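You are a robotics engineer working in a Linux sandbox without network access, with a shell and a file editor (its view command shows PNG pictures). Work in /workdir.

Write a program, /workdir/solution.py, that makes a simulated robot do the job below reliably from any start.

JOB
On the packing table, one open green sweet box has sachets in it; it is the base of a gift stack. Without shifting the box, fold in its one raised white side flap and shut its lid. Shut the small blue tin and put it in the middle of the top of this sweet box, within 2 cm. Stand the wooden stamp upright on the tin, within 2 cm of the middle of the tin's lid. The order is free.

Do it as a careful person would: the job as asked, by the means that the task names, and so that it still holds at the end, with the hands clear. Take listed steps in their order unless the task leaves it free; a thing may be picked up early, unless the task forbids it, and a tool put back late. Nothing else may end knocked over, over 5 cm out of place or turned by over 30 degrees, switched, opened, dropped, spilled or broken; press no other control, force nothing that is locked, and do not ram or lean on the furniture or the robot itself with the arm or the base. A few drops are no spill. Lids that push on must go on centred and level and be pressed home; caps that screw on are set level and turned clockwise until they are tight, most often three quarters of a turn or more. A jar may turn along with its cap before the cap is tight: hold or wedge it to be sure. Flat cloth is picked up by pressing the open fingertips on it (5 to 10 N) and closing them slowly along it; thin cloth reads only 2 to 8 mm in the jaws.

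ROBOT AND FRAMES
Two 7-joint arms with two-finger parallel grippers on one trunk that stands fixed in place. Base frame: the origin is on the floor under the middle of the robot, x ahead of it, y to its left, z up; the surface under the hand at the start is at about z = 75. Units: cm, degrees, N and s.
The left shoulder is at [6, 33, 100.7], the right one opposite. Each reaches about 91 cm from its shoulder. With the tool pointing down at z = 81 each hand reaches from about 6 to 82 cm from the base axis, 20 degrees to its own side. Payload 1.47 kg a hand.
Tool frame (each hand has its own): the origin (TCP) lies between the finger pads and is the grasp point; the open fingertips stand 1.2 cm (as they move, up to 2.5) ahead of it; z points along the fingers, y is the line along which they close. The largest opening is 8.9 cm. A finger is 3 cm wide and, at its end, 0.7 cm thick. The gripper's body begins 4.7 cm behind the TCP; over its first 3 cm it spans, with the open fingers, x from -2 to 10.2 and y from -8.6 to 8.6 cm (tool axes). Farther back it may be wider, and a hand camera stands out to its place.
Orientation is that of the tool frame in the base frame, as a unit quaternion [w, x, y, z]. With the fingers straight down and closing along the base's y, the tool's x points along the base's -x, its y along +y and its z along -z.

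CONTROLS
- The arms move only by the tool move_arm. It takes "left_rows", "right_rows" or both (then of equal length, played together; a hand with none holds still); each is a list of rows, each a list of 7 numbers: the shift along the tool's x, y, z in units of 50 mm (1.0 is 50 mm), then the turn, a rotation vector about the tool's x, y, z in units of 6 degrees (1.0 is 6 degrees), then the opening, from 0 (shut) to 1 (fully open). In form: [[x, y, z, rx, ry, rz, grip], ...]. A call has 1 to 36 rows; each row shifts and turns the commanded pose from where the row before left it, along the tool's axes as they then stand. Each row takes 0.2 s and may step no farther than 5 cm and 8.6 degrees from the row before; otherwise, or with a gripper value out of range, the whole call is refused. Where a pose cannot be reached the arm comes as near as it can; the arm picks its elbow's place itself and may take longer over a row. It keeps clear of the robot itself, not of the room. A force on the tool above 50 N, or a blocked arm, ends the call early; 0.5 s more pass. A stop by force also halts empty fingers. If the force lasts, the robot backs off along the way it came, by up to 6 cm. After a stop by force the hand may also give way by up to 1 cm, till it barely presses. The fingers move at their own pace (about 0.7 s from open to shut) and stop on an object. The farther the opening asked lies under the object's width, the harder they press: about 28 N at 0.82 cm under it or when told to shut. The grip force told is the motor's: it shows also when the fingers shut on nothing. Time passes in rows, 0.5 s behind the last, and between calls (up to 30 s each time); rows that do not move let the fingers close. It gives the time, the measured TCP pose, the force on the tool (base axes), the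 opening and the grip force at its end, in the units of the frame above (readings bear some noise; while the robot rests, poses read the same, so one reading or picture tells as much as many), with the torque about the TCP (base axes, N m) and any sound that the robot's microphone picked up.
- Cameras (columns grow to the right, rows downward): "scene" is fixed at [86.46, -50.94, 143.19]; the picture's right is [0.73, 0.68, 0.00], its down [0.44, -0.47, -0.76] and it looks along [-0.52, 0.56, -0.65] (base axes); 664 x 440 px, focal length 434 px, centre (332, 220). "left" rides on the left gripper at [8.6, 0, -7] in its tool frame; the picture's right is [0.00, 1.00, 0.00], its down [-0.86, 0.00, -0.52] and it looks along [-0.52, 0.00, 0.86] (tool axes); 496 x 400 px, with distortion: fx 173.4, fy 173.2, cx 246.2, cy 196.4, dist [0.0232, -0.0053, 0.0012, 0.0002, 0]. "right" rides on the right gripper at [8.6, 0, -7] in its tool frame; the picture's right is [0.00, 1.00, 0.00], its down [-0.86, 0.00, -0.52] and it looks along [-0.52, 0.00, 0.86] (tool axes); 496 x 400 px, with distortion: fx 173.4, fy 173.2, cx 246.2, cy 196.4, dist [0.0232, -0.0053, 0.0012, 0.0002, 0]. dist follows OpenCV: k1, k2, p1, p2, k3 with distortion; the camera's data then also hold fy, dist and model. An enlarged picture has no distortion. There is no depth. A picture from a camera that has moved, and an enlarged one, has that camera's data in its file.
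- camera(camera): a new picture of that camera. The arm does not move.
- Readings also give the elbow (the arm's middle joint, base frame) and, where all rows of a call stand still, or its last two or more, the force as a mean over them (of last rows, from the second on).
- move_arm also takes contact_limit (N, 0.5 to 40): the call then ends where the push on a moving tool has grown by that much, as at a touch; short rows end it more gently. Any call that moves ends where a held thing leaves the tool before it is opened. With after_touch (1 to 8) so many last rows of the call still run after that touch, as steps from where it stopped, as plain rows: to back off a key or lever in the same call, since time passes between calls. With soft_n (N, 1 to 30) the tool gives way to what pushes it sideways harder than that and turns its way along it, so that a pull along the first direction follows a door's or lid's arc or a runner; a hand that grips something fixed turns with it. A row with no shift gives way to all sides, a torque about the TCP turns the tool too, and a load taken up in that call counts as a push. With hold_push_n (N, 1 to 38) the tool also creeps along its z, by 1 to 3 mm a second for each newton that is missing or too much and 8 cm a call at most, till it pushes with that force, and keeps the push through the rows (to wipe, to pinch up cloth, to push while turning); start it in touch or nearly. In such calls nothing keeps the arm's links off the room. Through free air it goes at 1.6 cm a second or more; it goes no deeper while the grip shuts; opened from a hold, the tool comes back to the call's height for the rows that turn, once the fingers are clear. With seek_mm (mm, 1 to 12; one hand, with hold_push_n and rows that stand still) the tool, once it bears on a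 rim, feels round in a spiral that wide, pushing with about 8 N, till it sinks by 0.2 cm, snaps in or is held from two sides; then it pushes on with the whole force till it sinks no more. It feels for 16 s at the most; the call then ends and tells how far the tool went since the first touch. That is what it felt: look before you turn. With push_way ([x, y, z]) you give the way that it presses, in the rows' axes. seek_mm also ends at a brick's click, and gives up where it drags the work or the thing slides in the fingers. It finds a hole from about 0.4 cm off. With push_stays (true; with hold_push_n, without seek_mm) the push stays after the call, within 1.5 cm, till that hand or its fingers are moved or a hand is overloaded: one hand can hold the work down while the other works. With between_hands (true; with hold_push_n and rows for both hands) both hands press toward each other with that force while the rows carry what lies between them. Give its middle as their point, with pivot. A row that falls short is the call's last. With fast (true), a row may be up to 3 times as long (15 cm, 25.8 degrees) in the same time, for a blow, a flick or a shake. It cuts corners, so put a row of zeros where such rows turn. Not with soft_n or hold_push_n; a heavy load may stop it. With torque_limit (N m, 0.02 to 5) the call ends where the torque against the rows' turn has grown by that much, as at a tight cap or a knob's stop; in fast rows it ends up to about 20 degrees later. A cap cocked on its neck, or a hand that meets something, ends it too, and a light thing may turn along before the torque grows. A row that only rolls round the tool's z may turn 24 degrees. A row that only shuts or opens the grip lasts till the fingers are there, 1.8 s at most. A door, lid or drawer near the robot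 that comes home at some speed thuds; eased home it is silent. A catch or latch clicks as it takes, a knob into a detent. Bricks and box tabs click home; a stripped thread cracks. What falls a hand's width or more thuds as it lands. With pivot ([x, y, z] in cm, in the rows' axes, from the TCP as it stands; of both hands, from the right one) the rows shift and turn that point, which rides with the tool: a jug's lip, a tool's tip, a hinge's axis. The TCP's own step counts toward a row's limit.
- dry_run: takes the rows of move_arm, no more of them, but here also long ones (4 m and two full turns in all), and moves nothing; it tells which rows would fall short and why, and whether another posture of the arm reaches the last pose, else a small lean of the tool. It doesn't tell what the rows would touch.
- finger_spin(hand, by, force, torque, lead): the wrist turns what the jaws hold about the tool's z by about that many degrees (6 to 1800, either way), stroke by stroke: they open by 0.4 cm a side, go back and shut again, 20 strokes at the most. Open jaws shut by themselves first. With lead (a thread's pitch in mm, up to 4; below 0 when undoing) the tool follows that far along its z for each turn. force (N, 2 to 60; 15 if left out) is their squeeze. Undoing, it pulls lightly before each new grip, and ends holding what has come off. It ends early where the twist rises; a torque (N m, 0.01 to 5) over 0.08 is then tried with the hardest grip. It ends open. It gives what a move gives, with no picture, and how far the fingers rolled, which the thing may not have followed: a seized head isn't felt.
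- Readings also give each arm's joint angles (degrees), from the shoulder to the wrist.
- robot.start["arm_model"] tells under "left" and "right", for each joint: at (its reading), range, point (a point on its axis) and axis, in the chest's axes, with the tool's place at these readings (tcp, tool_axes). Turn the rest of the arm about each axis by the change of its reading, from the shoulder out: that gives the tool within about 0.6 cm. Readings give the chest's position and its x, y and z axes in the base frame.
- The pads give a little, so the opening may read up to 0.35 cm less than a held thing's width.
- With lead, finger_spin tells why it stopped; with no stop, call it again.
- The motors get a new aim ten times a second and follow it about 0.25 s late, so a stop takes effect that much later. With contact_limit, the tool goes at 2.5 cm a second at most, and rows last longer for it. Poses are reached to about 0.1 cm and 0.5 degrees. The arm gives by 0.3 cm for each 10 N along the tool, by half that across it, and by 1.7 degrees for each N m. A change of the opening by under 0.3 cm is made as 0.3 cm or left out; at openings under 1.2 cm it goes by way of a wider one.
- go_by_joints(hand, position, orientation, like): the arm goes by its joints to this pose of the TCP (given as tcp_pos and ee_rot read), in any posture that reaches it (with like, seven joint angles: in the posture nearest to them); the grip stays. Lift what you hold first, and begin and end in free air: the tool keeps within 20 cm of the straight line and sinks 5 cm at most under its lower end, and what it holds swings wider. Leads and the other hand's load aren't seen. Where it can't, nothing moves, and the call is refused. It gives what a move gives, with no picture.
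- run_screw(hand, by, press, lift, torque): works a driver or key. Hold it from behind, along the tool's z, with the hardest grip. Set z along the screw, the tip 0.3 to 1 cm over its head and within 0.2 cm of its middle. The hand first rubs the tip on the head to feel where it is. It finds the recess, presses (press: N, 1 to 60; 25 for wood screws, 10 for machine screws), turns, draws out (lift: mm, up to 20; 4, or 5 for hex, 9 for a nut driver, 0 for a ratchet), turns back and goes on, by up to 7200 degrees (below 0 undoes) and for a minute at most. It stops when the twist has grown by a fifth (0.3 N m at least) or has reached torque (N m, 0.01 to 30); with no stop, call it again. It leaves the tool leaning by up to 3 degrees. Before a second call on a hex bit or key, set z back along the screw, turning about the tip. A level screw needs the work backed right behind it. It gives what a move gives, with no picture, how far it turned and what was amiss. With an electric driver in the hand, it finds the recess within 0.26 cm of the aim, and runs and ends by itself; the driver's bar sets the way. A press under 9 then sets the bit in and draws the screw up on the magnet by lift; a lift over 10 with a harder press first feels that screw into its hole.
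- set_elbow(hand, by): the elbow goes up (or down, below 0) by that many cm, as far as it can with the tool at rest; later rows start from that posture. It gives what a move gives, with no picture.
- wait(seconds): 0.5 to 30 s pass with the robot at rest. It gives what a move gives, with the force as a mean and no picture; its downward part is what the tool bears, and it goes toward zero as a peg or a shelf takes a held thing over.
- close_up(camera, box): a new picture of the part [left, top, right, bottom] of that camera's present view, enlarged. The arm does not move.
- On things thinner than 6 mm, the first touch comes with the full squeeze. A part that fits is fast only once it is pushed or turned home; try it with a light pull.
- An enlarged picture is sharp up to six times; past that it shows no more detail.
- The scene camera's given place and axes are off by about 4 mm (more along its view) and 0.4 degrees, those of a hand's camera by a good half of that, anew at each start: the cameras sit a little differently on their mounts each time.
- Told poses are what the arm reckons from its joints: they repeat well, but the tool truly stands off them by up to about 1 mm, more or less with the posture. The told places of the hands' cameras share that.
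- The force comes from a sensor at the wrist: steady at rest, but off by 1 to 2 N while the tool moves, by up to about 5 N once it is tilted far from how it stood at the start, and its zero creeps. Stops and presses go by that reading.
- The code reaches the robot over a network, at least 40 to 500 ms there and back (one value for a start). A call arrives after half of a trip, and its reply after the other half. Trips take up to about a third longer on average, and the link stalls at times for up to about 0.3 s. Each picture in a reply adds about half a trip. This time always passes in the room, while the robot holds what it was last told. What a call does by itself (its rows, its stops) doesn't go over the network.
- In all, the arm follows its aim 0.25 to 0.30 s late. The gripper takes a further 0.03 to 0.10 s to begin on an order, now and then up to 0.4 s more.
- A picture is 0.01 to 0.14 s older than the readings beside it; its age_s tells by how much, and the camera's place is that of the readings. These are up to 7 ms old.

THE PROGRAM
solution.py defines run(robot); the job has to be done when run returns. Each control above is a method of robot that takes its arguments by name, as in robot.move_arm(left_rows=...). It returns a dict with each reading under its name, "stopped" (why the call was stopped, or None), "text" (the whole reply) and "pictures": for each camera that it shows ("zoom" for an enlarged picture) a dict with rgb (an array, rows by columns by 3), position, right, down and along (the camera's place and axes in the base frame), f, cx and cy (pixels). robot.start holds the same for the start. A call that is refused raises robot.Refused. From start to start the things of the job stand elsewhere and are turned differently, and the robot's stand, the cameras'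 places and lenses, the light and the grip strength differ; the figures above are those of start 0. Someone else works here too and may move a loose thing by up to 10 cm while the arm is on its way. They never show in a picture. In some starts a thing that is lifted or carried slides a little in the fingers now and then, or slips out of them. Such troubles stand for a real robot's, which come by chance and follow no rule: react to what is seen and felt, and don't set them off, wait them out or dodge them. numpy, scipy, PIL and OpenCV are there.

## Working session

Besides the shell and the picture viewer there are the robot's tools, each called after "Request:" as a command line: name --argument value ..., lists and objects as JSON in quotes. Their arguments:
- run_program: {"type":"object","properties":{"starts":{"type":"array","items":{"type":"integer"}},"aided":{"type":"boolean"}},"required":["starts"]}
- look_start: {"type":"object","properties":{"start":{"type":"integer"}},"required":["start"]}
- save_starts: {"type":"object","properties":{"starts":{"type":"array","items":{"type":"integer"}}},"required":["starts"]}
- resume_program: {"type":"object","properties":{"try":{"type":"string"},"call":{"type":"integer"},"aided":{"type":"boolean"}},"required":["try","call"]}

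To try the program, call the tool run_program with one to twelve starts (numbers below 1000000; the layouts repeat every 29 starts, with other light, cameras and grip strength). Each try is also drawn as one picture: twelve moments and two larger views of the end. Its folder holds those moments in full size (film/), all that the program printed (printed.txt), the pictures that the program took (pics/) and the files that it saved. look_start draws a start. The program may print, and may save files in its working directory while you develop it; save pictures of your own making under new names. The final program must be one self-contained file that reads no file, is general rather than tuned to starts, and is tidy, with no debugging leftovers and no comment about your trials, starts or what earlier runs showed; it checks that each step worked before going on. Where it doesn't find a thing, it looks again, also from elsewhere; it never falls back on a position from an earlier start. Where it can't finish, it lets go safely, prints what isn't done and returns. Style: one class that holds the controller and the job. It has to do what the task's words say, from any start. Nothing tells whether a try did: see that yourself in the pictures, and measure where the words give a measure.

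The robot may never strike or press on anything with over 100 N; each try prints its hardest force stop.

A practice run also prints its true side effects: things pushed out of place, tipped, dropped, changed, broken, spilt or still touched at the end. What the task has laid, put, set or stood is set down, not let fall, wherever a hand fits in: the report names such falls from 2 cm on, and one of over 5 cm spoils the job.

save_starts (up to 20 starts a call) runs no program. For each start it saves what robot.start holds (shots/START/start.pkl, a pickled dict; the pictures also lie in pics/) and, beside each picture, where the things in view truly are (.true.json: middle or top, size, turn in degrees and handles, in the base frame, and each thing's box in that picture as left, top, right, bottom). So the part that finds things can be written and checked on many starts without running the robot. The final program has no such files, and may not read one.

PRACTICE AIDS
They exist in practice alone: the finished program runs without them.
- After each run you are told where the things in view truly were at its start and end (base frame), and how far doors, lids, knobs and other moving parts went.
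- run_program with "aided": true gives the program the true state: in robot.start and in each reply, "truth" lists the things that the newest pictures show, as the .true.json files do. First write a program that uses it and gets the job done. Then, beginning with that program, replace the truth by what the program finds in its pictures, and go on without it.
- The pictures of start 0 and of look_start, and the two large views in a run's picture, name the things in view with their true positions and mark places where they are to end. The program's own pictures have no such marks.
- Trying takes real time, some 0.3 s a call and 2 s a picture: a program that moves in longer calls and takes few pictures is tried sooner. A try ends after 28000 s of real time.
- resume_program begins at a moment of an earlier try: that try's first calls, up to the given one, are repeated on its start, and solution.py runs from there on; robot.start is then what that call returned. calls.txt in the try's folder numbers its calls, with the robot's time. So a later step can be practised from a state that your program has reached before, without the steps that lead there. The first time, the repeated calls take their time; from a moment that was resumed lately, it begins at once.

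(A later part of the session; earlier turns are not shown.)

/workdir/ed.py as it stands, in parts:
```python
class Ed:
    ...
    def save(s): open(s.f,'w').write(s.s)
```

Request:
run_program --starts '[1035,1036,1037,1038,1039,1040,1041,1042,1043,1048]'

```text
start 1035: the program ran to its end; ended at 196 s after 95 calls; force stops 0; side effects: none; picture: runs/037_start1035/film.png
truly, at the start (base frame, cm): right packed box right dust flap middle [57.1, 15.2, 82.2], turned to 29.9 degrees (shut 0.0, open 150.0); right packed box lid middle [57.9, 21.9, 86.5], turned to 66.0 degrees (shut 0.0, open 115.0); ink pad lid middle [51.2, -7.0, 79.3], turned to 49.9 degrees (shut 0.0, open 135.0); ink pad middle [52.6, -7.0, 75.7], turned 89.0 degrees; right packed box top top [57.9, 21.9, 86.6], turned -71.0 degrees; rubber stamp middle [59.5, -14.3, 78.9], turned -91.0 degrees; right packed box tuck flap middle [55.1, 20.9, 91.7], turned to 62.1 degrees (shut 10.0, open 80.0); right packed box left dust flap middle [53.2, 26.6, 81.5], turned to -0.0 degrees (shut 0.0, open 150.0); sweet sachet middle [55.1, 21.1, 77.8], turned 19.0 degrees; packed sweet box middle [54.8, 20.9, 78.3], turned -71.0 degrees; sweet sachet middle [55.1, 21.1, 77.2], turned 19.0 degrees; sweet sachet middle [55.1, 21.1, 76.6], turned 19.0 degrees; sweet sachet middle [55.1, 21.1, 76.1], turned 19.0 degrees; sweet sachet middle [66.4, 15.1, 75.3], turned 147.0 degrees
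truly, at the end (base frame, cm): right packed box right dust flap middle [57.0, 15.3, 81.5], turned to -0.0 degrees (shut 0.0, open 150.0); right packed box lid middle [54.8, 20.9, 81.6], turned to -0.0 degrees (shut 0.0, open 115.0); ink pad lid middle [54.9, 21.0, 83.2], turned to -0.0 degrees (shut 0.0, open 135.0); ink pad middle [54.8, 20.9, 82.4], turned 110.0 degrees; right packed box top top [54.7, 20.8, 81.7], turned -70.0 degrees; rubber stamp middle [54.8, 21.0, 87.3], turned -85.0 degrees; right packed box tuck flap middle [49.9, 19.1, 80.7], turned to 9.9 degrees (shut 10.0, open 80.0); right packed box left dust flap middle [53.0, 26.5, 81.5], turned to -0.0 degrees (shut 0.0, open 150.0); sweet sachet middle [55.0, 21.1, 77.8], turned 20.0 degrees; packed sweet box middle [54.7, 20.8, 78.3], turned -70.0 degrees; sweet sachet middle [55.0, 21.1, 77.2], turned 20.0 degrees; sweet sachet middle [55.0, 22.1, 75.5], turned 20.0 degrees; check scale tare button middle [54.1, -52.7, 76.9], slid to -0.0 (shut 0.0, open 0.2); sweet sachet middle [66.4, 15.1, 75.3], turned 147.0 degrees; check scale middle [62.3, -46.7, 75.9], turned -87.0 degrees
truly, parts that move: right packed box right dust flap turns from 0 (shut) to 150 (open) degrees: 29.9 at the start, -0 to 29.9 on the way, -0 at the end; right packed box lid turns from 0 (shut) to 115 (open) degrees: 66 at the start, -0 to 66 on the way, -0 at the end; ink pad lid turns from 0 (shut) to 135 (open) degrees: 49.9 at the start, -0 to 49.9 on the way, -0 at the end; right packed box tuck flap turns from 10 (shut) to 80 (open) degrees: 62.1 at the start, 5.2 to 72 on the way, 9.9 at the end; right packed box left dust flap turns from 0 (shut) to 150 (open) degrees: -0 at the start, -0 to -0 on the way,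 -0 at the end; check scale tare button slides from 0 (shut) to 2 (open) mm: -0 at the start, -0 to -0 on the way, -0 at the end
The gift stack is built.

start 1036: the program ran to its end; ended at 255 s after 113 calls; force stops 0; side effects: none; picture: runs/037_start1036/film.png
truly, at the start (base frame, cm): right packed box right dust flap middle [53.9, 12.9, 82.2], turned to 29.9 degrees (shut 0.0, open 150.0); right packed box lid middle [55.0, 19.6, 86.5], turned to 66.0 degrees (shut 0.0, open 115.0); ink pad lid middle [47.2, -6.0, 79.3], turned to 49.9 degrees (shut 0.0, open 135.0); ink pad middle [48.6, -6.0, 75.7], turned 87.0 degrees; right packed box top top [55.0, 19.6, 86.6], turned -73.0 degrees; rubber stamp middle [78.6, -25.5, 78.9], turned -93.0 degrees; right packed box tuck flap middle [52.1, 18.7, 91.7], turned to 62.1 degrees (shut 10.0, open 80.0); right packed box left dust flap middle [50.4, 24.4, 81.5], turned to -0.0 degrees (shut 0.0, open 150.0); sweet sachet middle [52.2, 18.9, 77.8], turned 17.0 degrees; packed sweet box middle [51.9, 18.6, 78.3], turned -73.0 degrees; sweet sachet middle [52.2, 18.9, 77.2], turned 17.0 degrees; sweet sachet middle [52.2, 18.9, 76.6], turned 17.0 degrees; sweet sachet middle [63.2, 12.5, 75.3], turned 145.0 degrees
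truly, at the end (base frame, cm): right packed box right dust flap middle [53.6, 12.9, 81.5], turned to -0.0 degrees (shut 0.0, open 150.0); right packed box lid middle [51.7, 18.6, 81.6], turned to -0.0 degrees (shut 0.0, open 115.0); ink pad lid middle [51.7, 18.6, 83.2], turned to -0.0 degrees (shut 0.0, open 135.0); ink pad middle [51.6, 18.6, 82.4], turned 107.0 degrees; right packed box top top [51.7, 18.5, 81.7], turned -73.0 degrees; rubber stamp middle [51.6, 18.6, 87.3], turned -163.0 degrees; right packed box left dust flap middle [50.2, 24.3, 81.5], turned to -0.0 degrees (shut 0.0, open 150.0); right packed box tuck flap middle [46.8, 17.0, 80.7], turned to 9.9 degrees (shut 10.0, open 80.0)
truly, parts that move: right packed box right dust flap turns from 0 (shut) to 150 (open) degrees: 29.9 at the start, -0 to 29.9 on the way, -0 at the end; right packed box lid turns from 0 (shut) to 115 (open) degrees: 66 at the start, -0 to 66 on the way, -0 at the end; ink pad lid turns from 0 (shut) to 135 (open) degrees: 49.9 at the start, -0 to 49.9 on the way, -0 at the end; right packed box tuck flap turns from 10 (shut) to 80 (open) degrees: 62.1 at the start, 0.6 to 73.2 on the way, 9.9 at the end; right packed box left dust flap turns from 0 (shut) to 150 (open) degrees: -0 at the start, -0 to -0 on the way, -0 at the end; check scale tare button slides from 0 (shut) to 2 (open) mm: -0 at the start, -0 to -0 on the way, -0 at the end
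Trouble: the load slipped out of the right hand
The gift stack is built.

start 1037: the program ran to its end; ended at 230 s after 113 calls; force stops 0; side effects: none; picture: runs/037_start1037/film.png
truly, at the start (base frame, cm): right packed box right dust flap middle [59.3, 7.4, 82.2], turned to 29.9 degrees (shut 0.0, open 150.0); right packed box lid middle [59.9, 14.1, 86.5], turned to 66.0 degrees (shut 0.0, open 115.0); ink pad lid middle [53.6, -15.2, 79.3], turned to 49.9 degrees (shut 0.0, open 135.0); ink pad middle [55.0, -15.2, 75.7], turned 91.0 degrees; right packed box top top [59.9, 14.1, 86.6], turned -70.0 degrees; rubber stamp middle [81.9, -29.5, 78.9], turned -89.0 degrees; right packed box tuck flap middle [57.1, 13.1, 91.7], turned to 62.1 degrees (shut 10.0, open 80.0); right packed box left dust flap middle [55.1, 18.7, 81.5], turned to -0.0 degrees (shut 0.0, open 150.0); sweet sachet middle [57.1, 13.2, 77.8], turned 21.0 degrees; packed sweet box middle [56.9, 13.0, 78.3], turned -70.0 degrees; sweet sachet middle [57.1, 13.2, 77.2], turned 21.0 degrees; sweet sachet middle [57.1, 13.2, 76.6], turned 21.0 degrees
truly, at the end (base frame, cm): right packed box right dust flap middle [59.0, 7.4, 81.5], turned to -0.0 degrees (shut 0.0, open 150.0); right packed box lid middle [56.7, 12.9, 81.6], turned to -0.0 degrees (shut 0.0, open 115.0); ink pad lid middle [56.6, 13.0, 83.2], turned to -0.0 degrees (shut 0.0, open 135.0); ink pad middle [56.5, 13.0, 82.4], turned 111.0 degrees; right packed box top top [56.7, 12.8, 81.7], turned -69.0 degrees; rubber stamp middle [56.5, 12.3, 87.3], turned -84.0 degrees; right packed box left dust flap middle [54.8, 18.5, 81.5], turned to -0.0 degrees (shut 0.0, open 150.0);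 right packed box tuck flap middle [51.9, 11.0, 80.7], turned to 9.9 degrees (shut 10.0, open 80.0); sweet sachet middle [56.9, 13.1, 77.8], turned 21.0 degrees; packed sweet box middle [56.7, 12.8, 78.3], turned -69.0 degrees; sweet sachet middle [56.9, 13.1, 77.2], turned 21.0 degrees; check scale tare button middle [57.9, -60.6, 76.9], slid to -0.0 (shut 0.0, open 0.2)
truly, parts that move: right packed box right dust flap turns from 0 (shut) to 150 (open) degrees: 29.9 at the start, -0 to 29.9 on the way, -0 at the end; right packed box lid turns from 0 (shut) to 115 (open) degrees: 66 at the start, -0 to 66 on the way, -0 at the end; ink pad lid turns from 0 (shut) to 135 (open) degrees: 49.9 at the start, -0 to 49.9 on the way, -0 at the end; right packed box tuck flap turns from 10 (shut) to 80 (open) degrees: 62.1 at the start, 0.6 to 72.4 on the way, 9.9 at the end; right packed box left dust flap turns from 0 (shut) to 150 (open) degrees: -0 at the start, -0 to -0 on the way, -0 at the end; upper dust flap turns from 0 (shut) to 90 (open) degrees: 0 at the start, 0 to 0 on the way, 0 at the end; tuck flap turns from 0 (shut) to 90 (open) degrees: -0 at the start, -0 to -0 on the way, -0 at the end; upper dust flap turns from 0 (shut) to 90 (open) degrees: 0.3 at the start, 0.3 to 0.3 on the way, 0.3 at the end
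Trouble: the load slipped out of the right hand
The gift stack is built.

start 1038: the program ran to its end; ended at 239 s after 104 calls; force stops 0; side effects: none; picture: runs/037_start1038/film.png
truly, at the start (base frame, cm): right packed box right dust flap middle [44.9, 5.0, 82.2], turned to 29.9 degrees (shut 0.0, open 150.0); right packed box lid middle [44.8, 11.8, 86.5], turned to 66.0 degrees (shut 0.0, open 115.0); ink pad lid middle [40.5, -14.9, 79.3], turned to 49.9 degrees (shut 0.0, open 135.0); ink pad middle [41.8, -14.8, 75.7], turned 97.0 degrees; right packed box top top [44.9, 11.8, 86.6], turned -64.0 degrees; rubber stamp middle [85.7, -12.5, 78.9], turned -83.0 degrees; right packed box tuck flap middle [42.2, 10.5, 91.7], turned to 62.1 degrees (shut 10.0, open 80.0); right packed box left dust flap middle [39.6, 15.8, 81.5], turned to -0.0 degrees (shut 0.0, open 150.0); sweet sachet middle [42.2, 10.6, 77.8], turned 27.0 degrees; packed sweet box middle [42.0, 10.4, 78.3], turned -64.0 degrees; sweet sachet middle [42.2, 10.6, 77.2], turned 27.0 degrees; sweet sachet middle [42.2, 10.6, 76.6], turned 27.0 degrees; sweet sachet middle [42.2, 10.6, 76.1], turned 27.0 degrees; sweet sachet middle [54.1, 6.2, 75.3], turned 155.0 degrees; sweet sachet middle [57.9, 18.1, 75.8], turned -44.0 degrees; sweet sachet middle [58.3, 27.2, 77.1], turned -60.0 degrees
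truly, at the end (base frame, cm): right packed box right dust flap middle [44.4, 5.0, 81.5], turned to -0.0 degrees (shut 0.0, open 150.0); right packed box lid middle [41.6, 10.3, 81.6], turned to -0.0 degrees (shut 0.0, open 115.0); ink pad lid middle [41.3, 10.2, 83.2], turned to -0.0 degrees (shut 0.0, open 135.0); ink pad middle [41.2, 10.2, 82.4], turned 115.0 degrees; right packed box top top [41.6, 10.2, 81.7], turned -64.0 degrees; rubber stamp middle [41.0, 9.7, 87.3], turned -81.0 degrees; tuck flap middle [37.5, 62.6, 75.0], turned to -0.3 degrees (shut 0.0, open 90.0); tuck flap middle [37.6, 63.0, 75.1], turned to -0.3 degrees (shut 0.0, open 90.0); tuck flap middle [32.0, 67.2, 75.7], turned to -0.0 degrees (shut 0.0, open 90.0); tuck flap middle [33.5, 67.2, 75.3], turned to 0.0 degrees (shut 0.0, open 90.0); lid panel middle [37.2, 68.1, 75.2], turned to 0.8 degrees (shut 0.0, open 90.0); right packed box tuck flap middle [37.0, 8.0, 80.7], turned to 9.9 degrees (shut 10.0, open 80.0); sweet sachet middle [46.5, 67.8, 76.0], turned 44.0 degrees; lid panel middle [34.3, 71.8, 75.8], turned to 0.4 degrees (shut 0.0, open 90.0); upper dust flap middle [25.9, 70.1, 75.3], turned to 0.3 degrees (shut 0.0, open 90.0); sweet sachet middle [53.7, 65.1, 76.3], turned -98.0 degrees
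truly, parts that move: right packed box right dust flap turns from 0 (shut) to 150 (open) degrees: 29.9 at the start, -0 to 29.9 on the way, -0 at the end; right packed box lid turns from 0 (shut) to 115 (open) degrees: 66 at the start, -0 to 66 on the way, -0 at the end; ink pad lid turns from 0 (shut) to 135 (open) degrees: 49.9 at the start, -0 to 49.9 on the way, -0 at the end; right packed box tuck flap turns from 10 (shut) to 80 (open) degrees: 62.1 at the start, 2.7 to 74.7 on the way, 9.9 at the end; right packed box left dust flap turns from 0 (shut) to 150 (open) degrees: -0 at the start, -0 to -0 on the way, -0 at the end; tuck flap turns from 0 (shut) to 90 (open) degrees: -0.3 at the start, -0.3 to -0.3 on the way, -0.3 at the end; tuck flap turns from 0 (shut) to 90 (open) degrees: -0.3 at the start, -0.3 to -0.3 on the way, -0.3 at the end; tuck flap turns from 0 (shut) to 90 (open) degrees: -0 at the start, -0 to -0 on the way, -0 at the end
The gift stack is built.

start 1039: the program ran to its end; ended at 218 s after 108 calls; force stops 0; side effects: none; picture: runs/037_start1039/film.png
truly, at the start (base frame, cm): right packed box right dust flap middle [53.7, 9.3, 82.2], turned to 29.9 degrees (shut 0.0, open 150.0); right packed box lid middle [54.9, 16.0, 86.5], turned to 66.0 degrees (shut 0.0, open 115.0); ink pad lid middle [45.6, -10.0, 79.3], turned to 49.9 degrees (shut 0.0, open 135.0); ink pad middle [46.9, -10.2, 75.7], turned 85.0 degrees; right packed box top top [55.0, 16.0, 86.6], turned -75.0 degrees; rubber stamp middle [86.4, -8.7, 78.9], turned -95.0 degrees; right packed box tuck flap middle [52.0, 15.2, 91.7], turned to 62.1 degrees (shut 10.0, open 80.0); right packed box left dust flap middle [50.6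, 21.0, 81.5], turned to -0.0 degrees (shut 0.0, open 150.0); sweet sachet middle [52.1, 15.4, 77.8], turned 15.0 degrees; packed sweet box middle [51.8, 15.2, 78.3], turned -75.0 degrees; sweet sachet middle [52.1, 15.4, 77.2], turned 15.0 degrees; sweet sachet middle [52.1, 15.4, 76.6], turned 15.0 degrees; sweet sachet middle [52.1, 15.4, 76.1], turned 15.0 degrees; sweet sachet middle [62.9, 8.6, 75.3], turned 143.0 degrees; sweet sachet middle [69.0, 19.6, 75.8], turned -55.0 degrees; sweet sachet middle [70.5, 15.1, 76.1], turned -46.0 degrees
truly, at the end (base frame, cm): right packed box right dust flap middle [53.6, 9.4, 81.5], turned to -0.0 degrees (shut 0.0, open 150.0); right packed box lid middle [51.9, 15.1, 81.6], turned to -0.0 degrees (shut 0.0, open 115.0); ink pad lid middle [52.1, 15.5, 83.2], turned to -0.0 degrees (shut 0.0, open 135.0); ink pad middle [52.0, 15.4, 82.4], turned 105.0 degrees; right packed box top top [51.8, 15.1, 81.7], turned -75.0 degrees; rubber stamp middle [52.0, 15.8, 87.3], turned -91.0 degrees; right packed box left dust flap middle [50.6, 20.9, 81.5], turned to -0.0 degrees (shut 0.0, open 150.0); right packed box tuck flap middle [46.9, 13.8, 80.7], turned to 9.9 degrees (shut 10.0, open 80.0); tuck flap middle [57.9, 67.2, 75.0], turned to -0.3 degrees (shut 0.0, open 90.0)
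truly, parts that move: right packed box right dust flap turns from 0 (shut) to 150 (open) degrees: 29.9 at the start, -0 to 29.9 on the way, -0 at the end; right packed box lid turns from 0 (shut) to 115 (open) degrees: 66 at the start, -0 to 66 on the way, -0 at the end; ink pad lid turns from 0 (shut) to 135 (open) degrees: 49.9 at the start, -0 to 49.9 on the way, -0 at the end; right packed box tuck flap turns from 10 (shut) to 80 (open) degrees: 62.1 at the start, 0.5 to 73.6 on the way, 9.9 at the end; right packed box left dust flap turns from 0 (shut) to 150 (open) degrees: -0 at the start, -0 to -0 on the way, -0 at the end; check scale tare button slides from 0 (shut) to 2 (open) mm: -0 at the start, -0 to -0 on the way, -0 at the end; tuck flap turns from 0 (shut) to 90 (open) degrees: -0.3 at the start, -0.3 to -0.3 on the way, -0.3 at the end
The gift stack is built.

start 1040: the program ran to its end; ended at 197 s after 96 calls; force stops 0; side effects: none; picture: runs/037_start1040/film.png
truly, at the start (base frame, cm): right packed box right dust flap middle [60.3, 9.3, 82.2], turned to 29.9 degrees (shut 0.0, open 150.0); right packed box lid middle [61.0, 16.0, 86.5], turned to 66.0 degrees (shut 0.0, open 115.0); ink pad lid middle [54.0, -13.0, 79.3], turned to 49.9 degrees (shut 0.0, open 135.0); ink pad middle [55.3, -13.0, 75.7], turned 90.0 degrees; right packed box top top [61.0, 16.0, 86.6], turned -70.0 degrees; rubber stamp middle [82.0, -5.5, 78.9], turned -90.0 degrees; right packed box tuck flap middle [58.2, 15.0, 91.7], turned to 62.1 degrees (shut 10.0, open 80.0); right packed box left dust flap middle [56.2, 20.6, 81.5], turned to -0.0 degrees (shut 0.0, open 150.0); sweet sachet middle [58.2, 15.1, 77.8], turned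 20.0 degrees; packed sweet box middle [58.0, 14.9, 78.3], turned -70.0 degrees; sweet sachet middle [58.2, 15.1, 77.2], turned 20.0 degrees; sweet sachet middle [58.2, 15.1, 76.6], turned 20.0 degrees; sweet sachet middle [58.2, 15.1, 76.1], turned 20.0 degrees
truly, at the end (base frame, cm): right packed box right dust flap middle [60.2, 9.4, 81.5], turned to -0.0 degrees (shut 0.0, open 150.0); right packed box lid middle [58.0, 15.0, 81.6], turned to -0.0 degrees (shut 0.0, open 115.0); ink pad lid middle [58.1, 15.1, 83.2], turned to -0.0 degrees (shut 0.0, open 135.0); ink pad middle [57.9, 15.0, 82.4], turned 110.0 degrees; right packed box top top [57.9, 14.9, 81.7], turned -70.0 degrees; rubber stamp middle [57.8, 15.0, 87.3], turned -85.0 degrees; right packed box left dust flap middle [56.2, 20.6, 81.5], turned to -0.0 degrees (shut 0.0, open 150.0); right packed box tuck flap middle [53.1, 13.2, 80.7], turned to 9.9 degrees (shut 10.0, open 80.0)
truly, parts that move: right packed box right dust flap turns from 0 (shut) to 150 (open) degrees: 29.9 at the start, -0 to 29.9 on the way, -0 at the end; right packed box lid turns from 0 (shut) to 115 (open) degrees: 66 at the start, -0 to 66 on the way, -0 at the end; ink pad lid turns from 0 (shut) to 135 (open) degrees: 49.9 at the start, -0 to 49.9 on the way, -0 at the end; right packed box tuck flap turns from 10 (shut) to 80 (open) degrees: 62.1 at the start, 3.4 to 75.1 on the way, 9.9 at the end; right packed box left dust flap turns from 0 (shut) to 150 (open) degrees: -0 at the start, -0 to -0 on the way, -0 at the end; check scale tare button slides from 0 (shut) to 2 (open) mm: -0 at the start, -0 to -0 on the way, -0 at the end
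The gift stack is built.

start 1041: the program ran to its end; ended at 181 s after 96 calls; force stops 0; side effects: none; picture: runs/037_start1041/film.png
truly, at the start (base frame, cm): right packed box right dust flap middle [51.4, 11.2, 82.2], turned to 29.9 degrees (shut 0.0, open 150.0); right packed box lid middle [52.1, 17.9, 86.5], turned to 66.0 degrees (shut 0.0, open 115.0); ink pad lid middle [44.6, -12.0, 79.3], turned to 49.9 degrees (shut 0.0, open 135.0); ink pad middle [46.0, -12.0, 75.7], turned 90.0 degrees; right packed box top top [52.1, 17.9, 86.6], turned -71.0 degrees; rubber stamp middle [54.2, -0.7, 78.9], turned -90.0 degrees; right packed box tuck flap middle [49.3, 16.9, 91.7], turned to 62.1 degrees (shut 10.0, open 80.0); right packed box left dust flap middle [47.4, 22.6, 81.5], turned to -0.0 degrees (shut 0.0, open 150.0); sweet sachet middle [49.3, 17.1, 77.8], turned 20.0 degrees; packed sweet box middle [49.1, 16.9, 78.3], turned -71.0 degrees; sweet sachet middle [49.3, 17.1, 77.2], turned 20.0 degrees; sweet sachet middle [49.3, 17.1, 76.6], turned 20.0 degrees; sweet sachet middle [49.3, 17.1, 76.1], turned 20.0 degrees; sweet sachet middle [60.6, 11.2, 75.3], turned 148.0 degrees; sweet sachet middle [65.8, 22.6, 75.8], turned -51.0 degrees; sweet sachet middle [67.3, 31.5, 77.1], turned -67.0 degrees
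truly, at the end (base frame, cm): right packed box right dust flap middle [51.4, 11.4, 81.5], turned to -0.0 degrees (shut 0.0, open 150.0); right packed box lid middle [49.2, 16.9, 81.6], turned to -0.0 degrees (shut 0.0, open 115.0); ink pad lid middle [49.7, 16.6, 83.2], turned to -0.0 degrees (shut 0.0, open 135.0); ink pad middle [49.5, 16.5, 82.4], turned 110.0 degrees; right packed box top top [49.2, 16.9, 81.7], turned -70.0 degrees; rubber stamp middle [49.8, 16.7, 87.3], turned -86.0 degrees; right packed box left dust flap middle [47.4, 22.6, 81.5], turned to -0.0 degrees (shut 0.0, open 150.0); tuck flap middle [51.1, 69.3, 75.0], turned to -0.3 degrees (shut 0.0, open 90.0); tuck flap middle [51.1, 69.6, 75.1], turned to -0.3 degrees (shut 0.0, open 90.0); tuck flap middle [46.1, 74.5, 75.7], turned to -0.0 degrees (shut 0.0, open 90.0); right packed box tuck flap middle [44.3, 15.2, 80.7], turned to 9.9 degrees (shut 10.0, open 80.0); tuck flap middle [47.6, 74.3, 75.3], turned to 0.0 degrees (shut 0.0, open 90.0); tuck flap middle [48.1, 75.1, 75.5], turned to 0.0 degrees (shut 0.0, open 90.0); upper dust flap middle [40.2, 77.5, 75.1], turned to 0.0 degrees (shut 0.0, open 90.0); upper dust flap middle [40.4, 78.1, 75.3], turned to 0.3 degrees (shut 0.0, open 90.0)
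truly, parts that move: right packed box right dust flap turns from 0 (shut) to 150 (open) degrees: 29.9 at the start, -0 to 29.9 on the way, -0 at the end; right packed box lid turns from 0 (shut) to 115 (open) degrees: 66 at the start, -0 to 66 on the way, -0 at the end; ink pad lid turns from 0 (shut) to 135 (open) degrees: 49.9 at the start, -0 to 49.9 on the way, -0 at the end; right packed box tuck flap turns from 10 (shut) to 80 (open) degrees: 62.1 at the start, 2 to 73.9 on the way, 9.9 at the end; right packed box left dust flap turns from 0 (shut) to 150 (open) degrees: -0 at the start, -0 to -0 on the way, -0 at the end; tuck flap turns from 0 (shut) to 90 (open) degrees: -0.3 at the start, -0.3 to -0.3 on the way, -0.3 at the end; tuck flap turns from 0 (shut) to 90 (open) degrees: -0.3 at the start, -0.3 to -0.3 on the way, -0.3 at the end; tuck flap turns from 0 (shut) to 90 (open) degrees: -0 at the start, -0 to -0 on the way, -0 at the end
The gift stack is built.

start 1042: the program ran to its end; ended at 237 s after 114 calls; force stops 0; side effects: none; picture: runs/037_start1042/film.png
truly, at the start (base frame, cm): right packed box right dust flap middle [50.6, 20.7, 82.2], turned to 29.9 degrees (shut 0.0, open 150.0); right packed box lid middle [50.7, 27.5, 86.5], turned to 66.0 degrees (shut 0.0, open 115.0); ink pad lid middle [45.5, 0.7, 79.3], turned to 49.9 degrees (shut 0.0, open 135.0); ink pad middle [46.9, 0.9, 75.7], turned 96.0 degrees; right packed box top top [50.7, 27.5, 86.6], turned -65.0 degrees; rubber stamp middle [83.3, 8.7, 78.9], turned -84.0 degrees; right packed box tuck flap middle [48.0, 26.2, 91.7], turned to 62.1 degrees (shut 10.0, open 80.0); right packed box left dust flap middle [45.5, 31.6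, 81.5], turned to -0.0 degrees (shut 0.0, open 150.0); sweet sachet middle [48.0, 26.4, 77.8], turned 26.0 degrees; packed sweet box middle [47.8, 26.1, 78.3], turned -65.0 degrees; sweet sachet middle [48.0, 26.4, 77.2], turned 26.0 degrees; sweet sachet middle [48.0, 26.4, 76.6], turned 26.0 degrees; sweet sachet middle [48.0, 26.4, 76.1], turned 26.0 degrees; sweet sachet middle [59.9, 21.6, 75.3], turned 153.0 degrees; sweet sachet middle [63.9, 33.5, 75.8], turned -45.0 degrees; sweet sachet middle [66.2, 29.4, 76.1], turned -36.0 degrees
truly, at the end (base frame, cm): right packed box right dust flap middle [50.8, 20.9, 81.5], turned to -0.0 degrees (shut 0.0, open 150.0); right packed box lid middle [48.0, 26.2, 81.6], turned to -0.0 degrees (shut 0.0, open 115.0); ink pad lid middle [48.4, 25.8, 83.2], turned to -0.0 degrees (shut 0.0, open 135.0); ink pad middle [48.2, 25.7, 82.4], turned 116.0 degrees; right packed box top top [47.9, 26.2, 81.7], turned -64.0 degrees; rubber stamp middle [48.5, 25.9, 87.3], turned -50.0 degrees; right packed box tuck flap middle [43.3, 24.0, 80.7], turned to 9.9 degrees (shut 10.0, open 80.0); right packed box left dust flap middle [45.6, 31.7, 81.5], turned to -0.0 degrees (shut 0.0, open 150.0); sweet sachet middle [48.2, 26.4, 77.8], turned 26.0 degrees; packed sweet box middle [47.9, 26.2, 78.3], turned -64.0 degrees; sweet sachet middle [48.2, 26.4, 77.2], turned 26.0 degrees; sweet sachet middle [48.2, 26.4, 76.6], turned 26.0 degrees; sweet sachet middle [48.2, 26.4, 76.1], turned 26.0 degrees; sweet sachet middle [48.1, 27.4, 75.5], turned 26.0 degrees; check scale tare button middle [55.0, -47.2, 76.9], slid to -0.0 (shut 0.0, open 0.2); sweet sachet middle [59.9, 21.6, 75.3], turned 153.0 degrees
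truly, parts that move: right packed box right dust flap turns from 0 (shut) to 150 (open) degrees: 29.9 at the start, -0 to 29.9 on the way, -0 at the end; right packed box lid turns from 0 (shut) to 115 (open) degrees: 66 at the start, -0 to 66 on the way, -0 at the end; ink pad lid turns from 0 (shut) to 135 (open) degrees: 49.9 at the start, -0 to 49.9 on the way, -0 at the end; right packed box tuck flap turns from 10 (shut) to 80 (open) degrees: 62.1 at the start, -2.3 to 71.6 on the way, 9.9 at the end; right packed box left dust flap turns from 0 (shut) to 150 (open) degrees: -0 at the start, -0 to -0 on the way, -0 at the end; check scale tare button slides from 0 (shut) to 2 (open) mm: -0 at the start, -0 to -0 on the way, -0 at the end
Trouble: the stamp slid too far in the fingers
The gift stack is built.

start 1043: the program ran to its end; ended at 197 s after 95 calls; force stops 0; side effects: none; picture: runs/037_start1043/film.png
truly, at the start (base frame, cm): right packed box right dust flap middle [52.3, 17.4, 82.2], turned to 29.9 degrees (shut 0.0, open 150.0); right packed box lid middle [52.3, 24.2, 86.5], turned to 66.0 degrees (shut 0.0, open 115.0); ink pad lid middle [47.5, -1.5, 79.3], turned to 49.9 degrees (shut 0.0, open 135.0); ink pad middle [48.9, -1.4, 75.7], turned 95.0 degrees; right packed box top top [52.4, 24.2, 86.6], turned -65.0 degrees; rubber stamp middle [56.7, -22.4, 78.9], turned -85.0 degrees; right packed box tuck flap middle [49.6, 22.9, 91.7], turned to 62.1 degrees (shut 10.0, open 80.0); right packed box left dust flap middle [47.2, 28.3, 81.5], turned to -0.0 degrees (shut 0.0, open 150.0); sweet sachet middle [49.7, 23.0, 77.8], turned 25.0 degrees; packed sweet box middle [49.4, 22.8, 78.3], turned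 -65.0 degrees; sweet sachet middle [49.7, 23.0, 77.2], turned 25.0 degrees; sweet sachet middle [49.7, 23.0, 76.6], turned 25.0 degrees; sweet sachet middle [49.7, 23.0, 76.1], turned 25.0 degrees
truly, at the end (base frame, cm): right packed box right dust flap middle [52.4, 17.7, 81.5], turned to -0.0 degrees (shut 0.0, open 150.0); right packed box lid middle [49.6, 23.0, 81.6], turned to -0.0 degrees (shut 0.0, open 115.0); ink pad lid middle [50.0, 22.9, 83.2], turned to -0.0 degrees (shut 0.0, open 135.0); ink pad middle [49.8, 22.8, 82.4], turned 116.0 degrees; right packed box top top [49.6, 22.9, 81.7], turned -65.0 degrees; rubber stamp middle [49.7, 22.7, 87.3], turned -49.0 degrees; right packed box left dust flap middle [47.3, 28.4, 81.5], turned to -0.0 degrees (shut 0.0, open 150.0); right packed box tuck flap middle [45.0, 20.7, 80.7], turned to 9.9 degrees (shut 10.0, open 80.0); sweet sachet middle [49.8, 23.2, 77.8], turned 26.0 degrees; sweet sachet middle [49.8, 23.2, 77.2], turned 26.0 degrees; packed sweet box middle [49.6, 22.9, 78.3], turned -65.0 degrees; sweet sachet middle [49.8, 23.2, 76.6], turned 26.0 degrees; sweet sachet middle [49.7, 24.2, 75.5], turned 26.0 degrees; sweet sachet middle [49.8, 23.2, 76.1], turned 26.0 degrees; tuck flap middle [46.3, 75.1, 75.0], turned to -0.3 degrees (shut 0.0, open 90.0); tuck flap middle [46.4, 75.5, 75.1], turned to -0.3 degrees (shut 0.0, open 90.0)
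truly, parts that move: right packed box right dust flap turns from 0 (shut) to 150 (open) degrees: 29.9 at the start, -0 to 29.9 on the way, -0 at the end; right packed box lid turns from 0 (shut) to 115 (open) degrees: 66 at the start, -0 to 66 on the way, -0 at the end; ink pad lid turns from 0 (shut) to 135 (open) degrees: 49.9 at the start, -0 to 49.9 on the way, -0 at the end; right packed box tuck flap turns from 10 (shut) to 80 (open) degrees: 62.1 at the start, 6.3 to 72.5 on the way, 9.9 at the end; right packed box left dust flap turns from 0 (shut) to 150 (open) degrees: -0 at the start, -0 to -0 on the way, -0 at the end; tuck flap turns from 0 (shut) to 90 (open) degrees: -0.3 at the start, -0.3 to -0.3 on the way, -0.3 at the end; tuck flap turns from 0 (shut) to 90 (open) degrees: -0.3 at the start, -0.3 to -0.3 on the way, -0.3 at the end; check scale tare button slides from 0 (shut) to 2 (open) mm: -0 at the start, -0 to -0 on the way, -0 at the end
The gift stack is built.

start 1048: the program ran to its end; ended at 197 s after 95 calls; force stops 0; side effects: none; picture: runs/037_start1048/film.png
truly, at the start (base frame, cm): right packed box right dust flap middle [57.1, 8.0, 82.2], turned to 29.9 degrees (shut 0.0, open 150.0); right packed box lid middle [58.4, 14.7, 86.5], turned to 66.0 degrees (shut 0.0, open 115.0); ink pad lid middle [50.0, -10.9, 79.3], turned to 49.9 degrees (shut 0.0, open 135.0); ink pad middle [51.3, -11.0, 75.7], turned 85.0 degrees; right packed box top top [58.4, 14.7, 86.6], turned -75.0 degrees; rubber stamp middle [79.8, -25.0, 78.9], turned -95.0 degrees; right packed box tuck flap middle [55.5, 13.9, 91.7], turned to 62.1 degrees (shut 10.0, open 80.0); right packed box left dust flap middle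 [54.0, 19.7, 81.5], turned to -0.0 degrees (shut 0.0, open 150.0); sweet sachet middle [55.5, 14.1, 77.8], turned 15.0 degrees; packed sweet box middle [55.3, 13.9, 78.3], turned -75.0 degrees; sweet sachet middle [55.5, 14.1, 77.2], turned 15.0 degrees
truly, at the end (base frame, cm): right packed box right dust flap middle [57.1, 8.2, 81.5], turned to -0.0 degrees (shut 0.0, open 150.0); right packed box lid middle [55.3, 13.9, 81.6], turned to -0.0 degrees (shut 0.0, open 115.0); ink pad lid middle [55.5, 13.9, 83.2], turned to -0.0 degrees (shut 0.0, open 135.0); ink pad middle [55.4, 13.8, 82.4], turned 106.0 degrees; right packed box top top [55.3, 13.9, 81.7], turned -75.0 degrees; rubber stamp middle [55.5, 13.9, 87.3], turned -89.0 degrees; right packed box left dust flap middle [54.0, 19.7, 81.5], turned to -0.0 degrees (shut 0.0, open 150.0); right packed box tuck flap middle [50.3, 12.6, 80.7], turned to 9.9 degrees (shut 10.0, open 80.0)
truly, parts that move: right packed box right dust flap turns from 0 (shut) to 150 (open) degrees: 29.9 at the start, -0 to 29.9 on the way, -0 at the end; right packed box lid turns from 0 (shut) to 115 (open) degrees: 66 at the start, -0 to 66 on the way, -0 at the end; ink pad lid turns from 0 (shut) to 135 (open) degrees: 49.9 at the start, -0 to 49.9 on the way, -0 at the end; right packed box tuck flap turns from 10 (shut) to 80 (open) degrees: 62.1 at the start, 4.3 to 73.6 on the way, 9.9 at the end; right packed box left dust flap turns from 0 (shut) to 150 (open) degrees: -0 at the start, -0 to -0 on the way, -0 at the end; check scale tare button slides from 0 (shut) to 2 (open) mm: -0 at the start, -0 to -0 on the way, -0 at the end
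The gift stack is built.
```

```bash
cd /workdir && python3 - <<'E'
from PIL import Image
ims=[Image.open(f'runs/{r}/film.png').crop((0,200,1280,600)) for r in ('036_start1025','037_start1036','037_start1037')]
o=Image.new('RGB',(1280,1220),'white')
for i,m in enumerate(ims): o.paste(m,(0,410*i))
o.save('v/slips_final.png')
E
for r in 036_start1025 037_start1036 037_start1037; do echo $r; grep -E 'go_by|dry_run' runs/$r/calls.txt | tr '\n' ';'; echo; done; cmp solution.py main.py && cmp solution.py runs/037_start1048/solution.py && echo same; grep -nE 'truth|pickle|open\(' solution.py
```

```text
036_start1025
1 2.0 s go_by_joints;2 3.4 s go_by_joints;48 109.2 s dry_run;62 136.5 s dry_run;81 168.5 s dry_run;91 192.6 s go_by_joints;92 194.1 s go_by_joints;97 199.7 s dry_run;
037_start1036
1 1.6 s go_by_joints;2 3.2 s go_by_joints;47 117.1 s dry_run;61 147.5 s dry_run;80 183.4 s dry_run;90 209.0 s go_by_joints;91 211.5 s go_by_joints;96 217.7 s dry_run;
037_start1037
1 1.4 s go_by_joints;2 3.4 s go_by_joints;45 105.1 s dry_run;59 133.0 s dry_run;78 165.5 s dry_run;88 189.8 s go_by_joints;89 192.1 s go_by_joints;96 201.1 s dry_run;
same
```

View /workdir/v/slips_final.png

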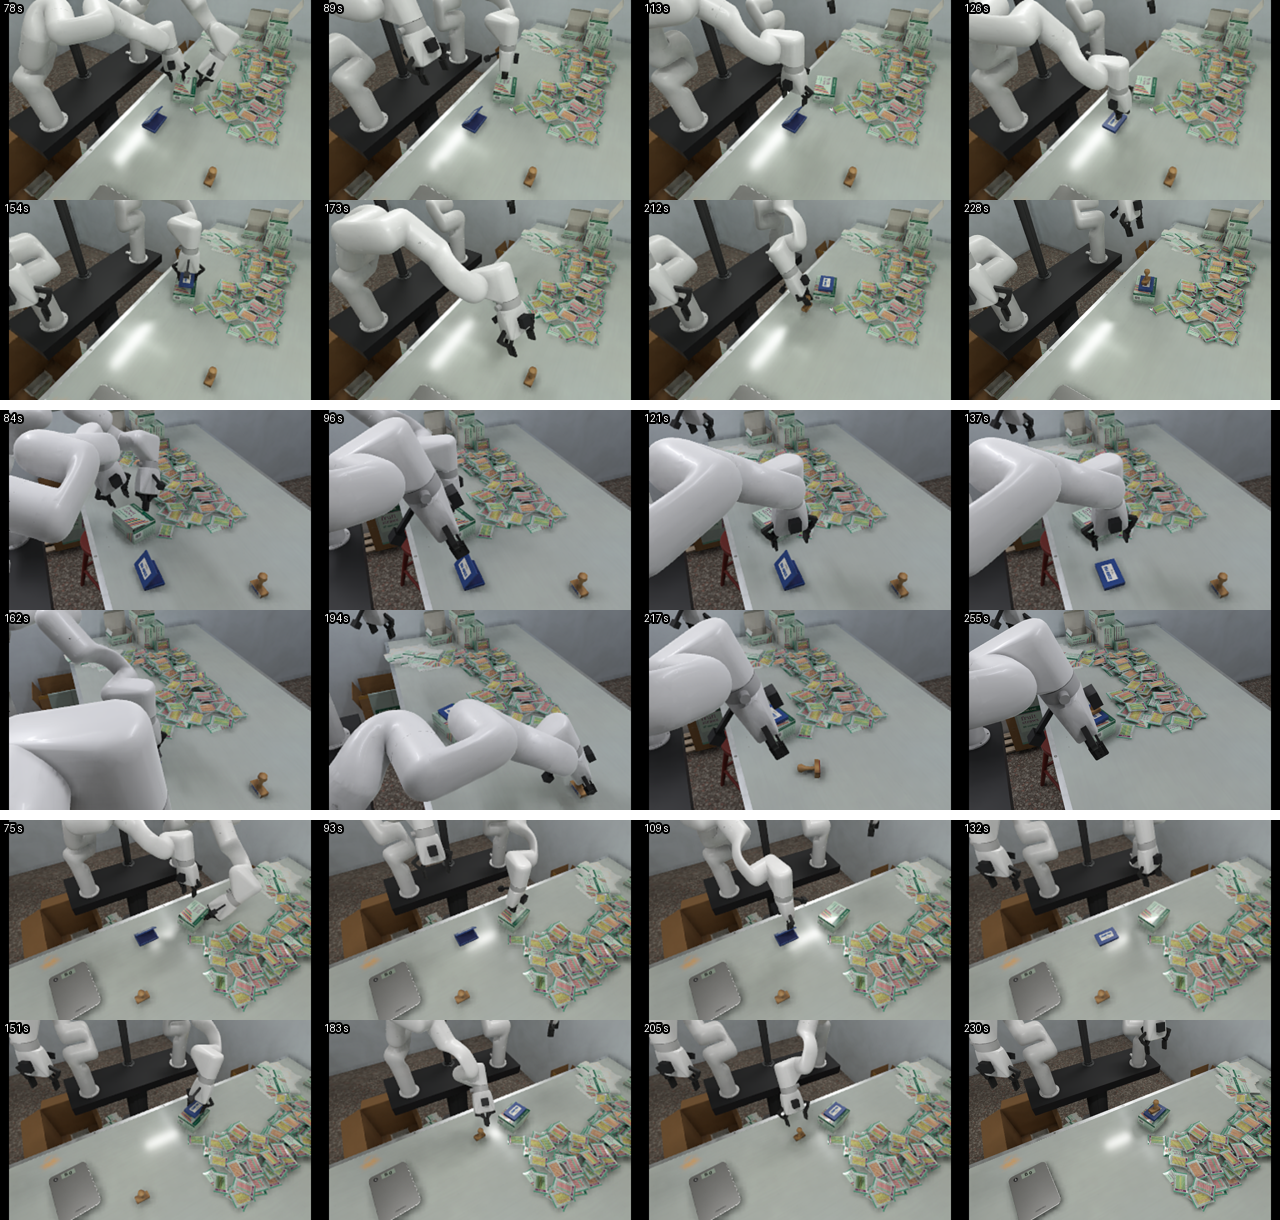

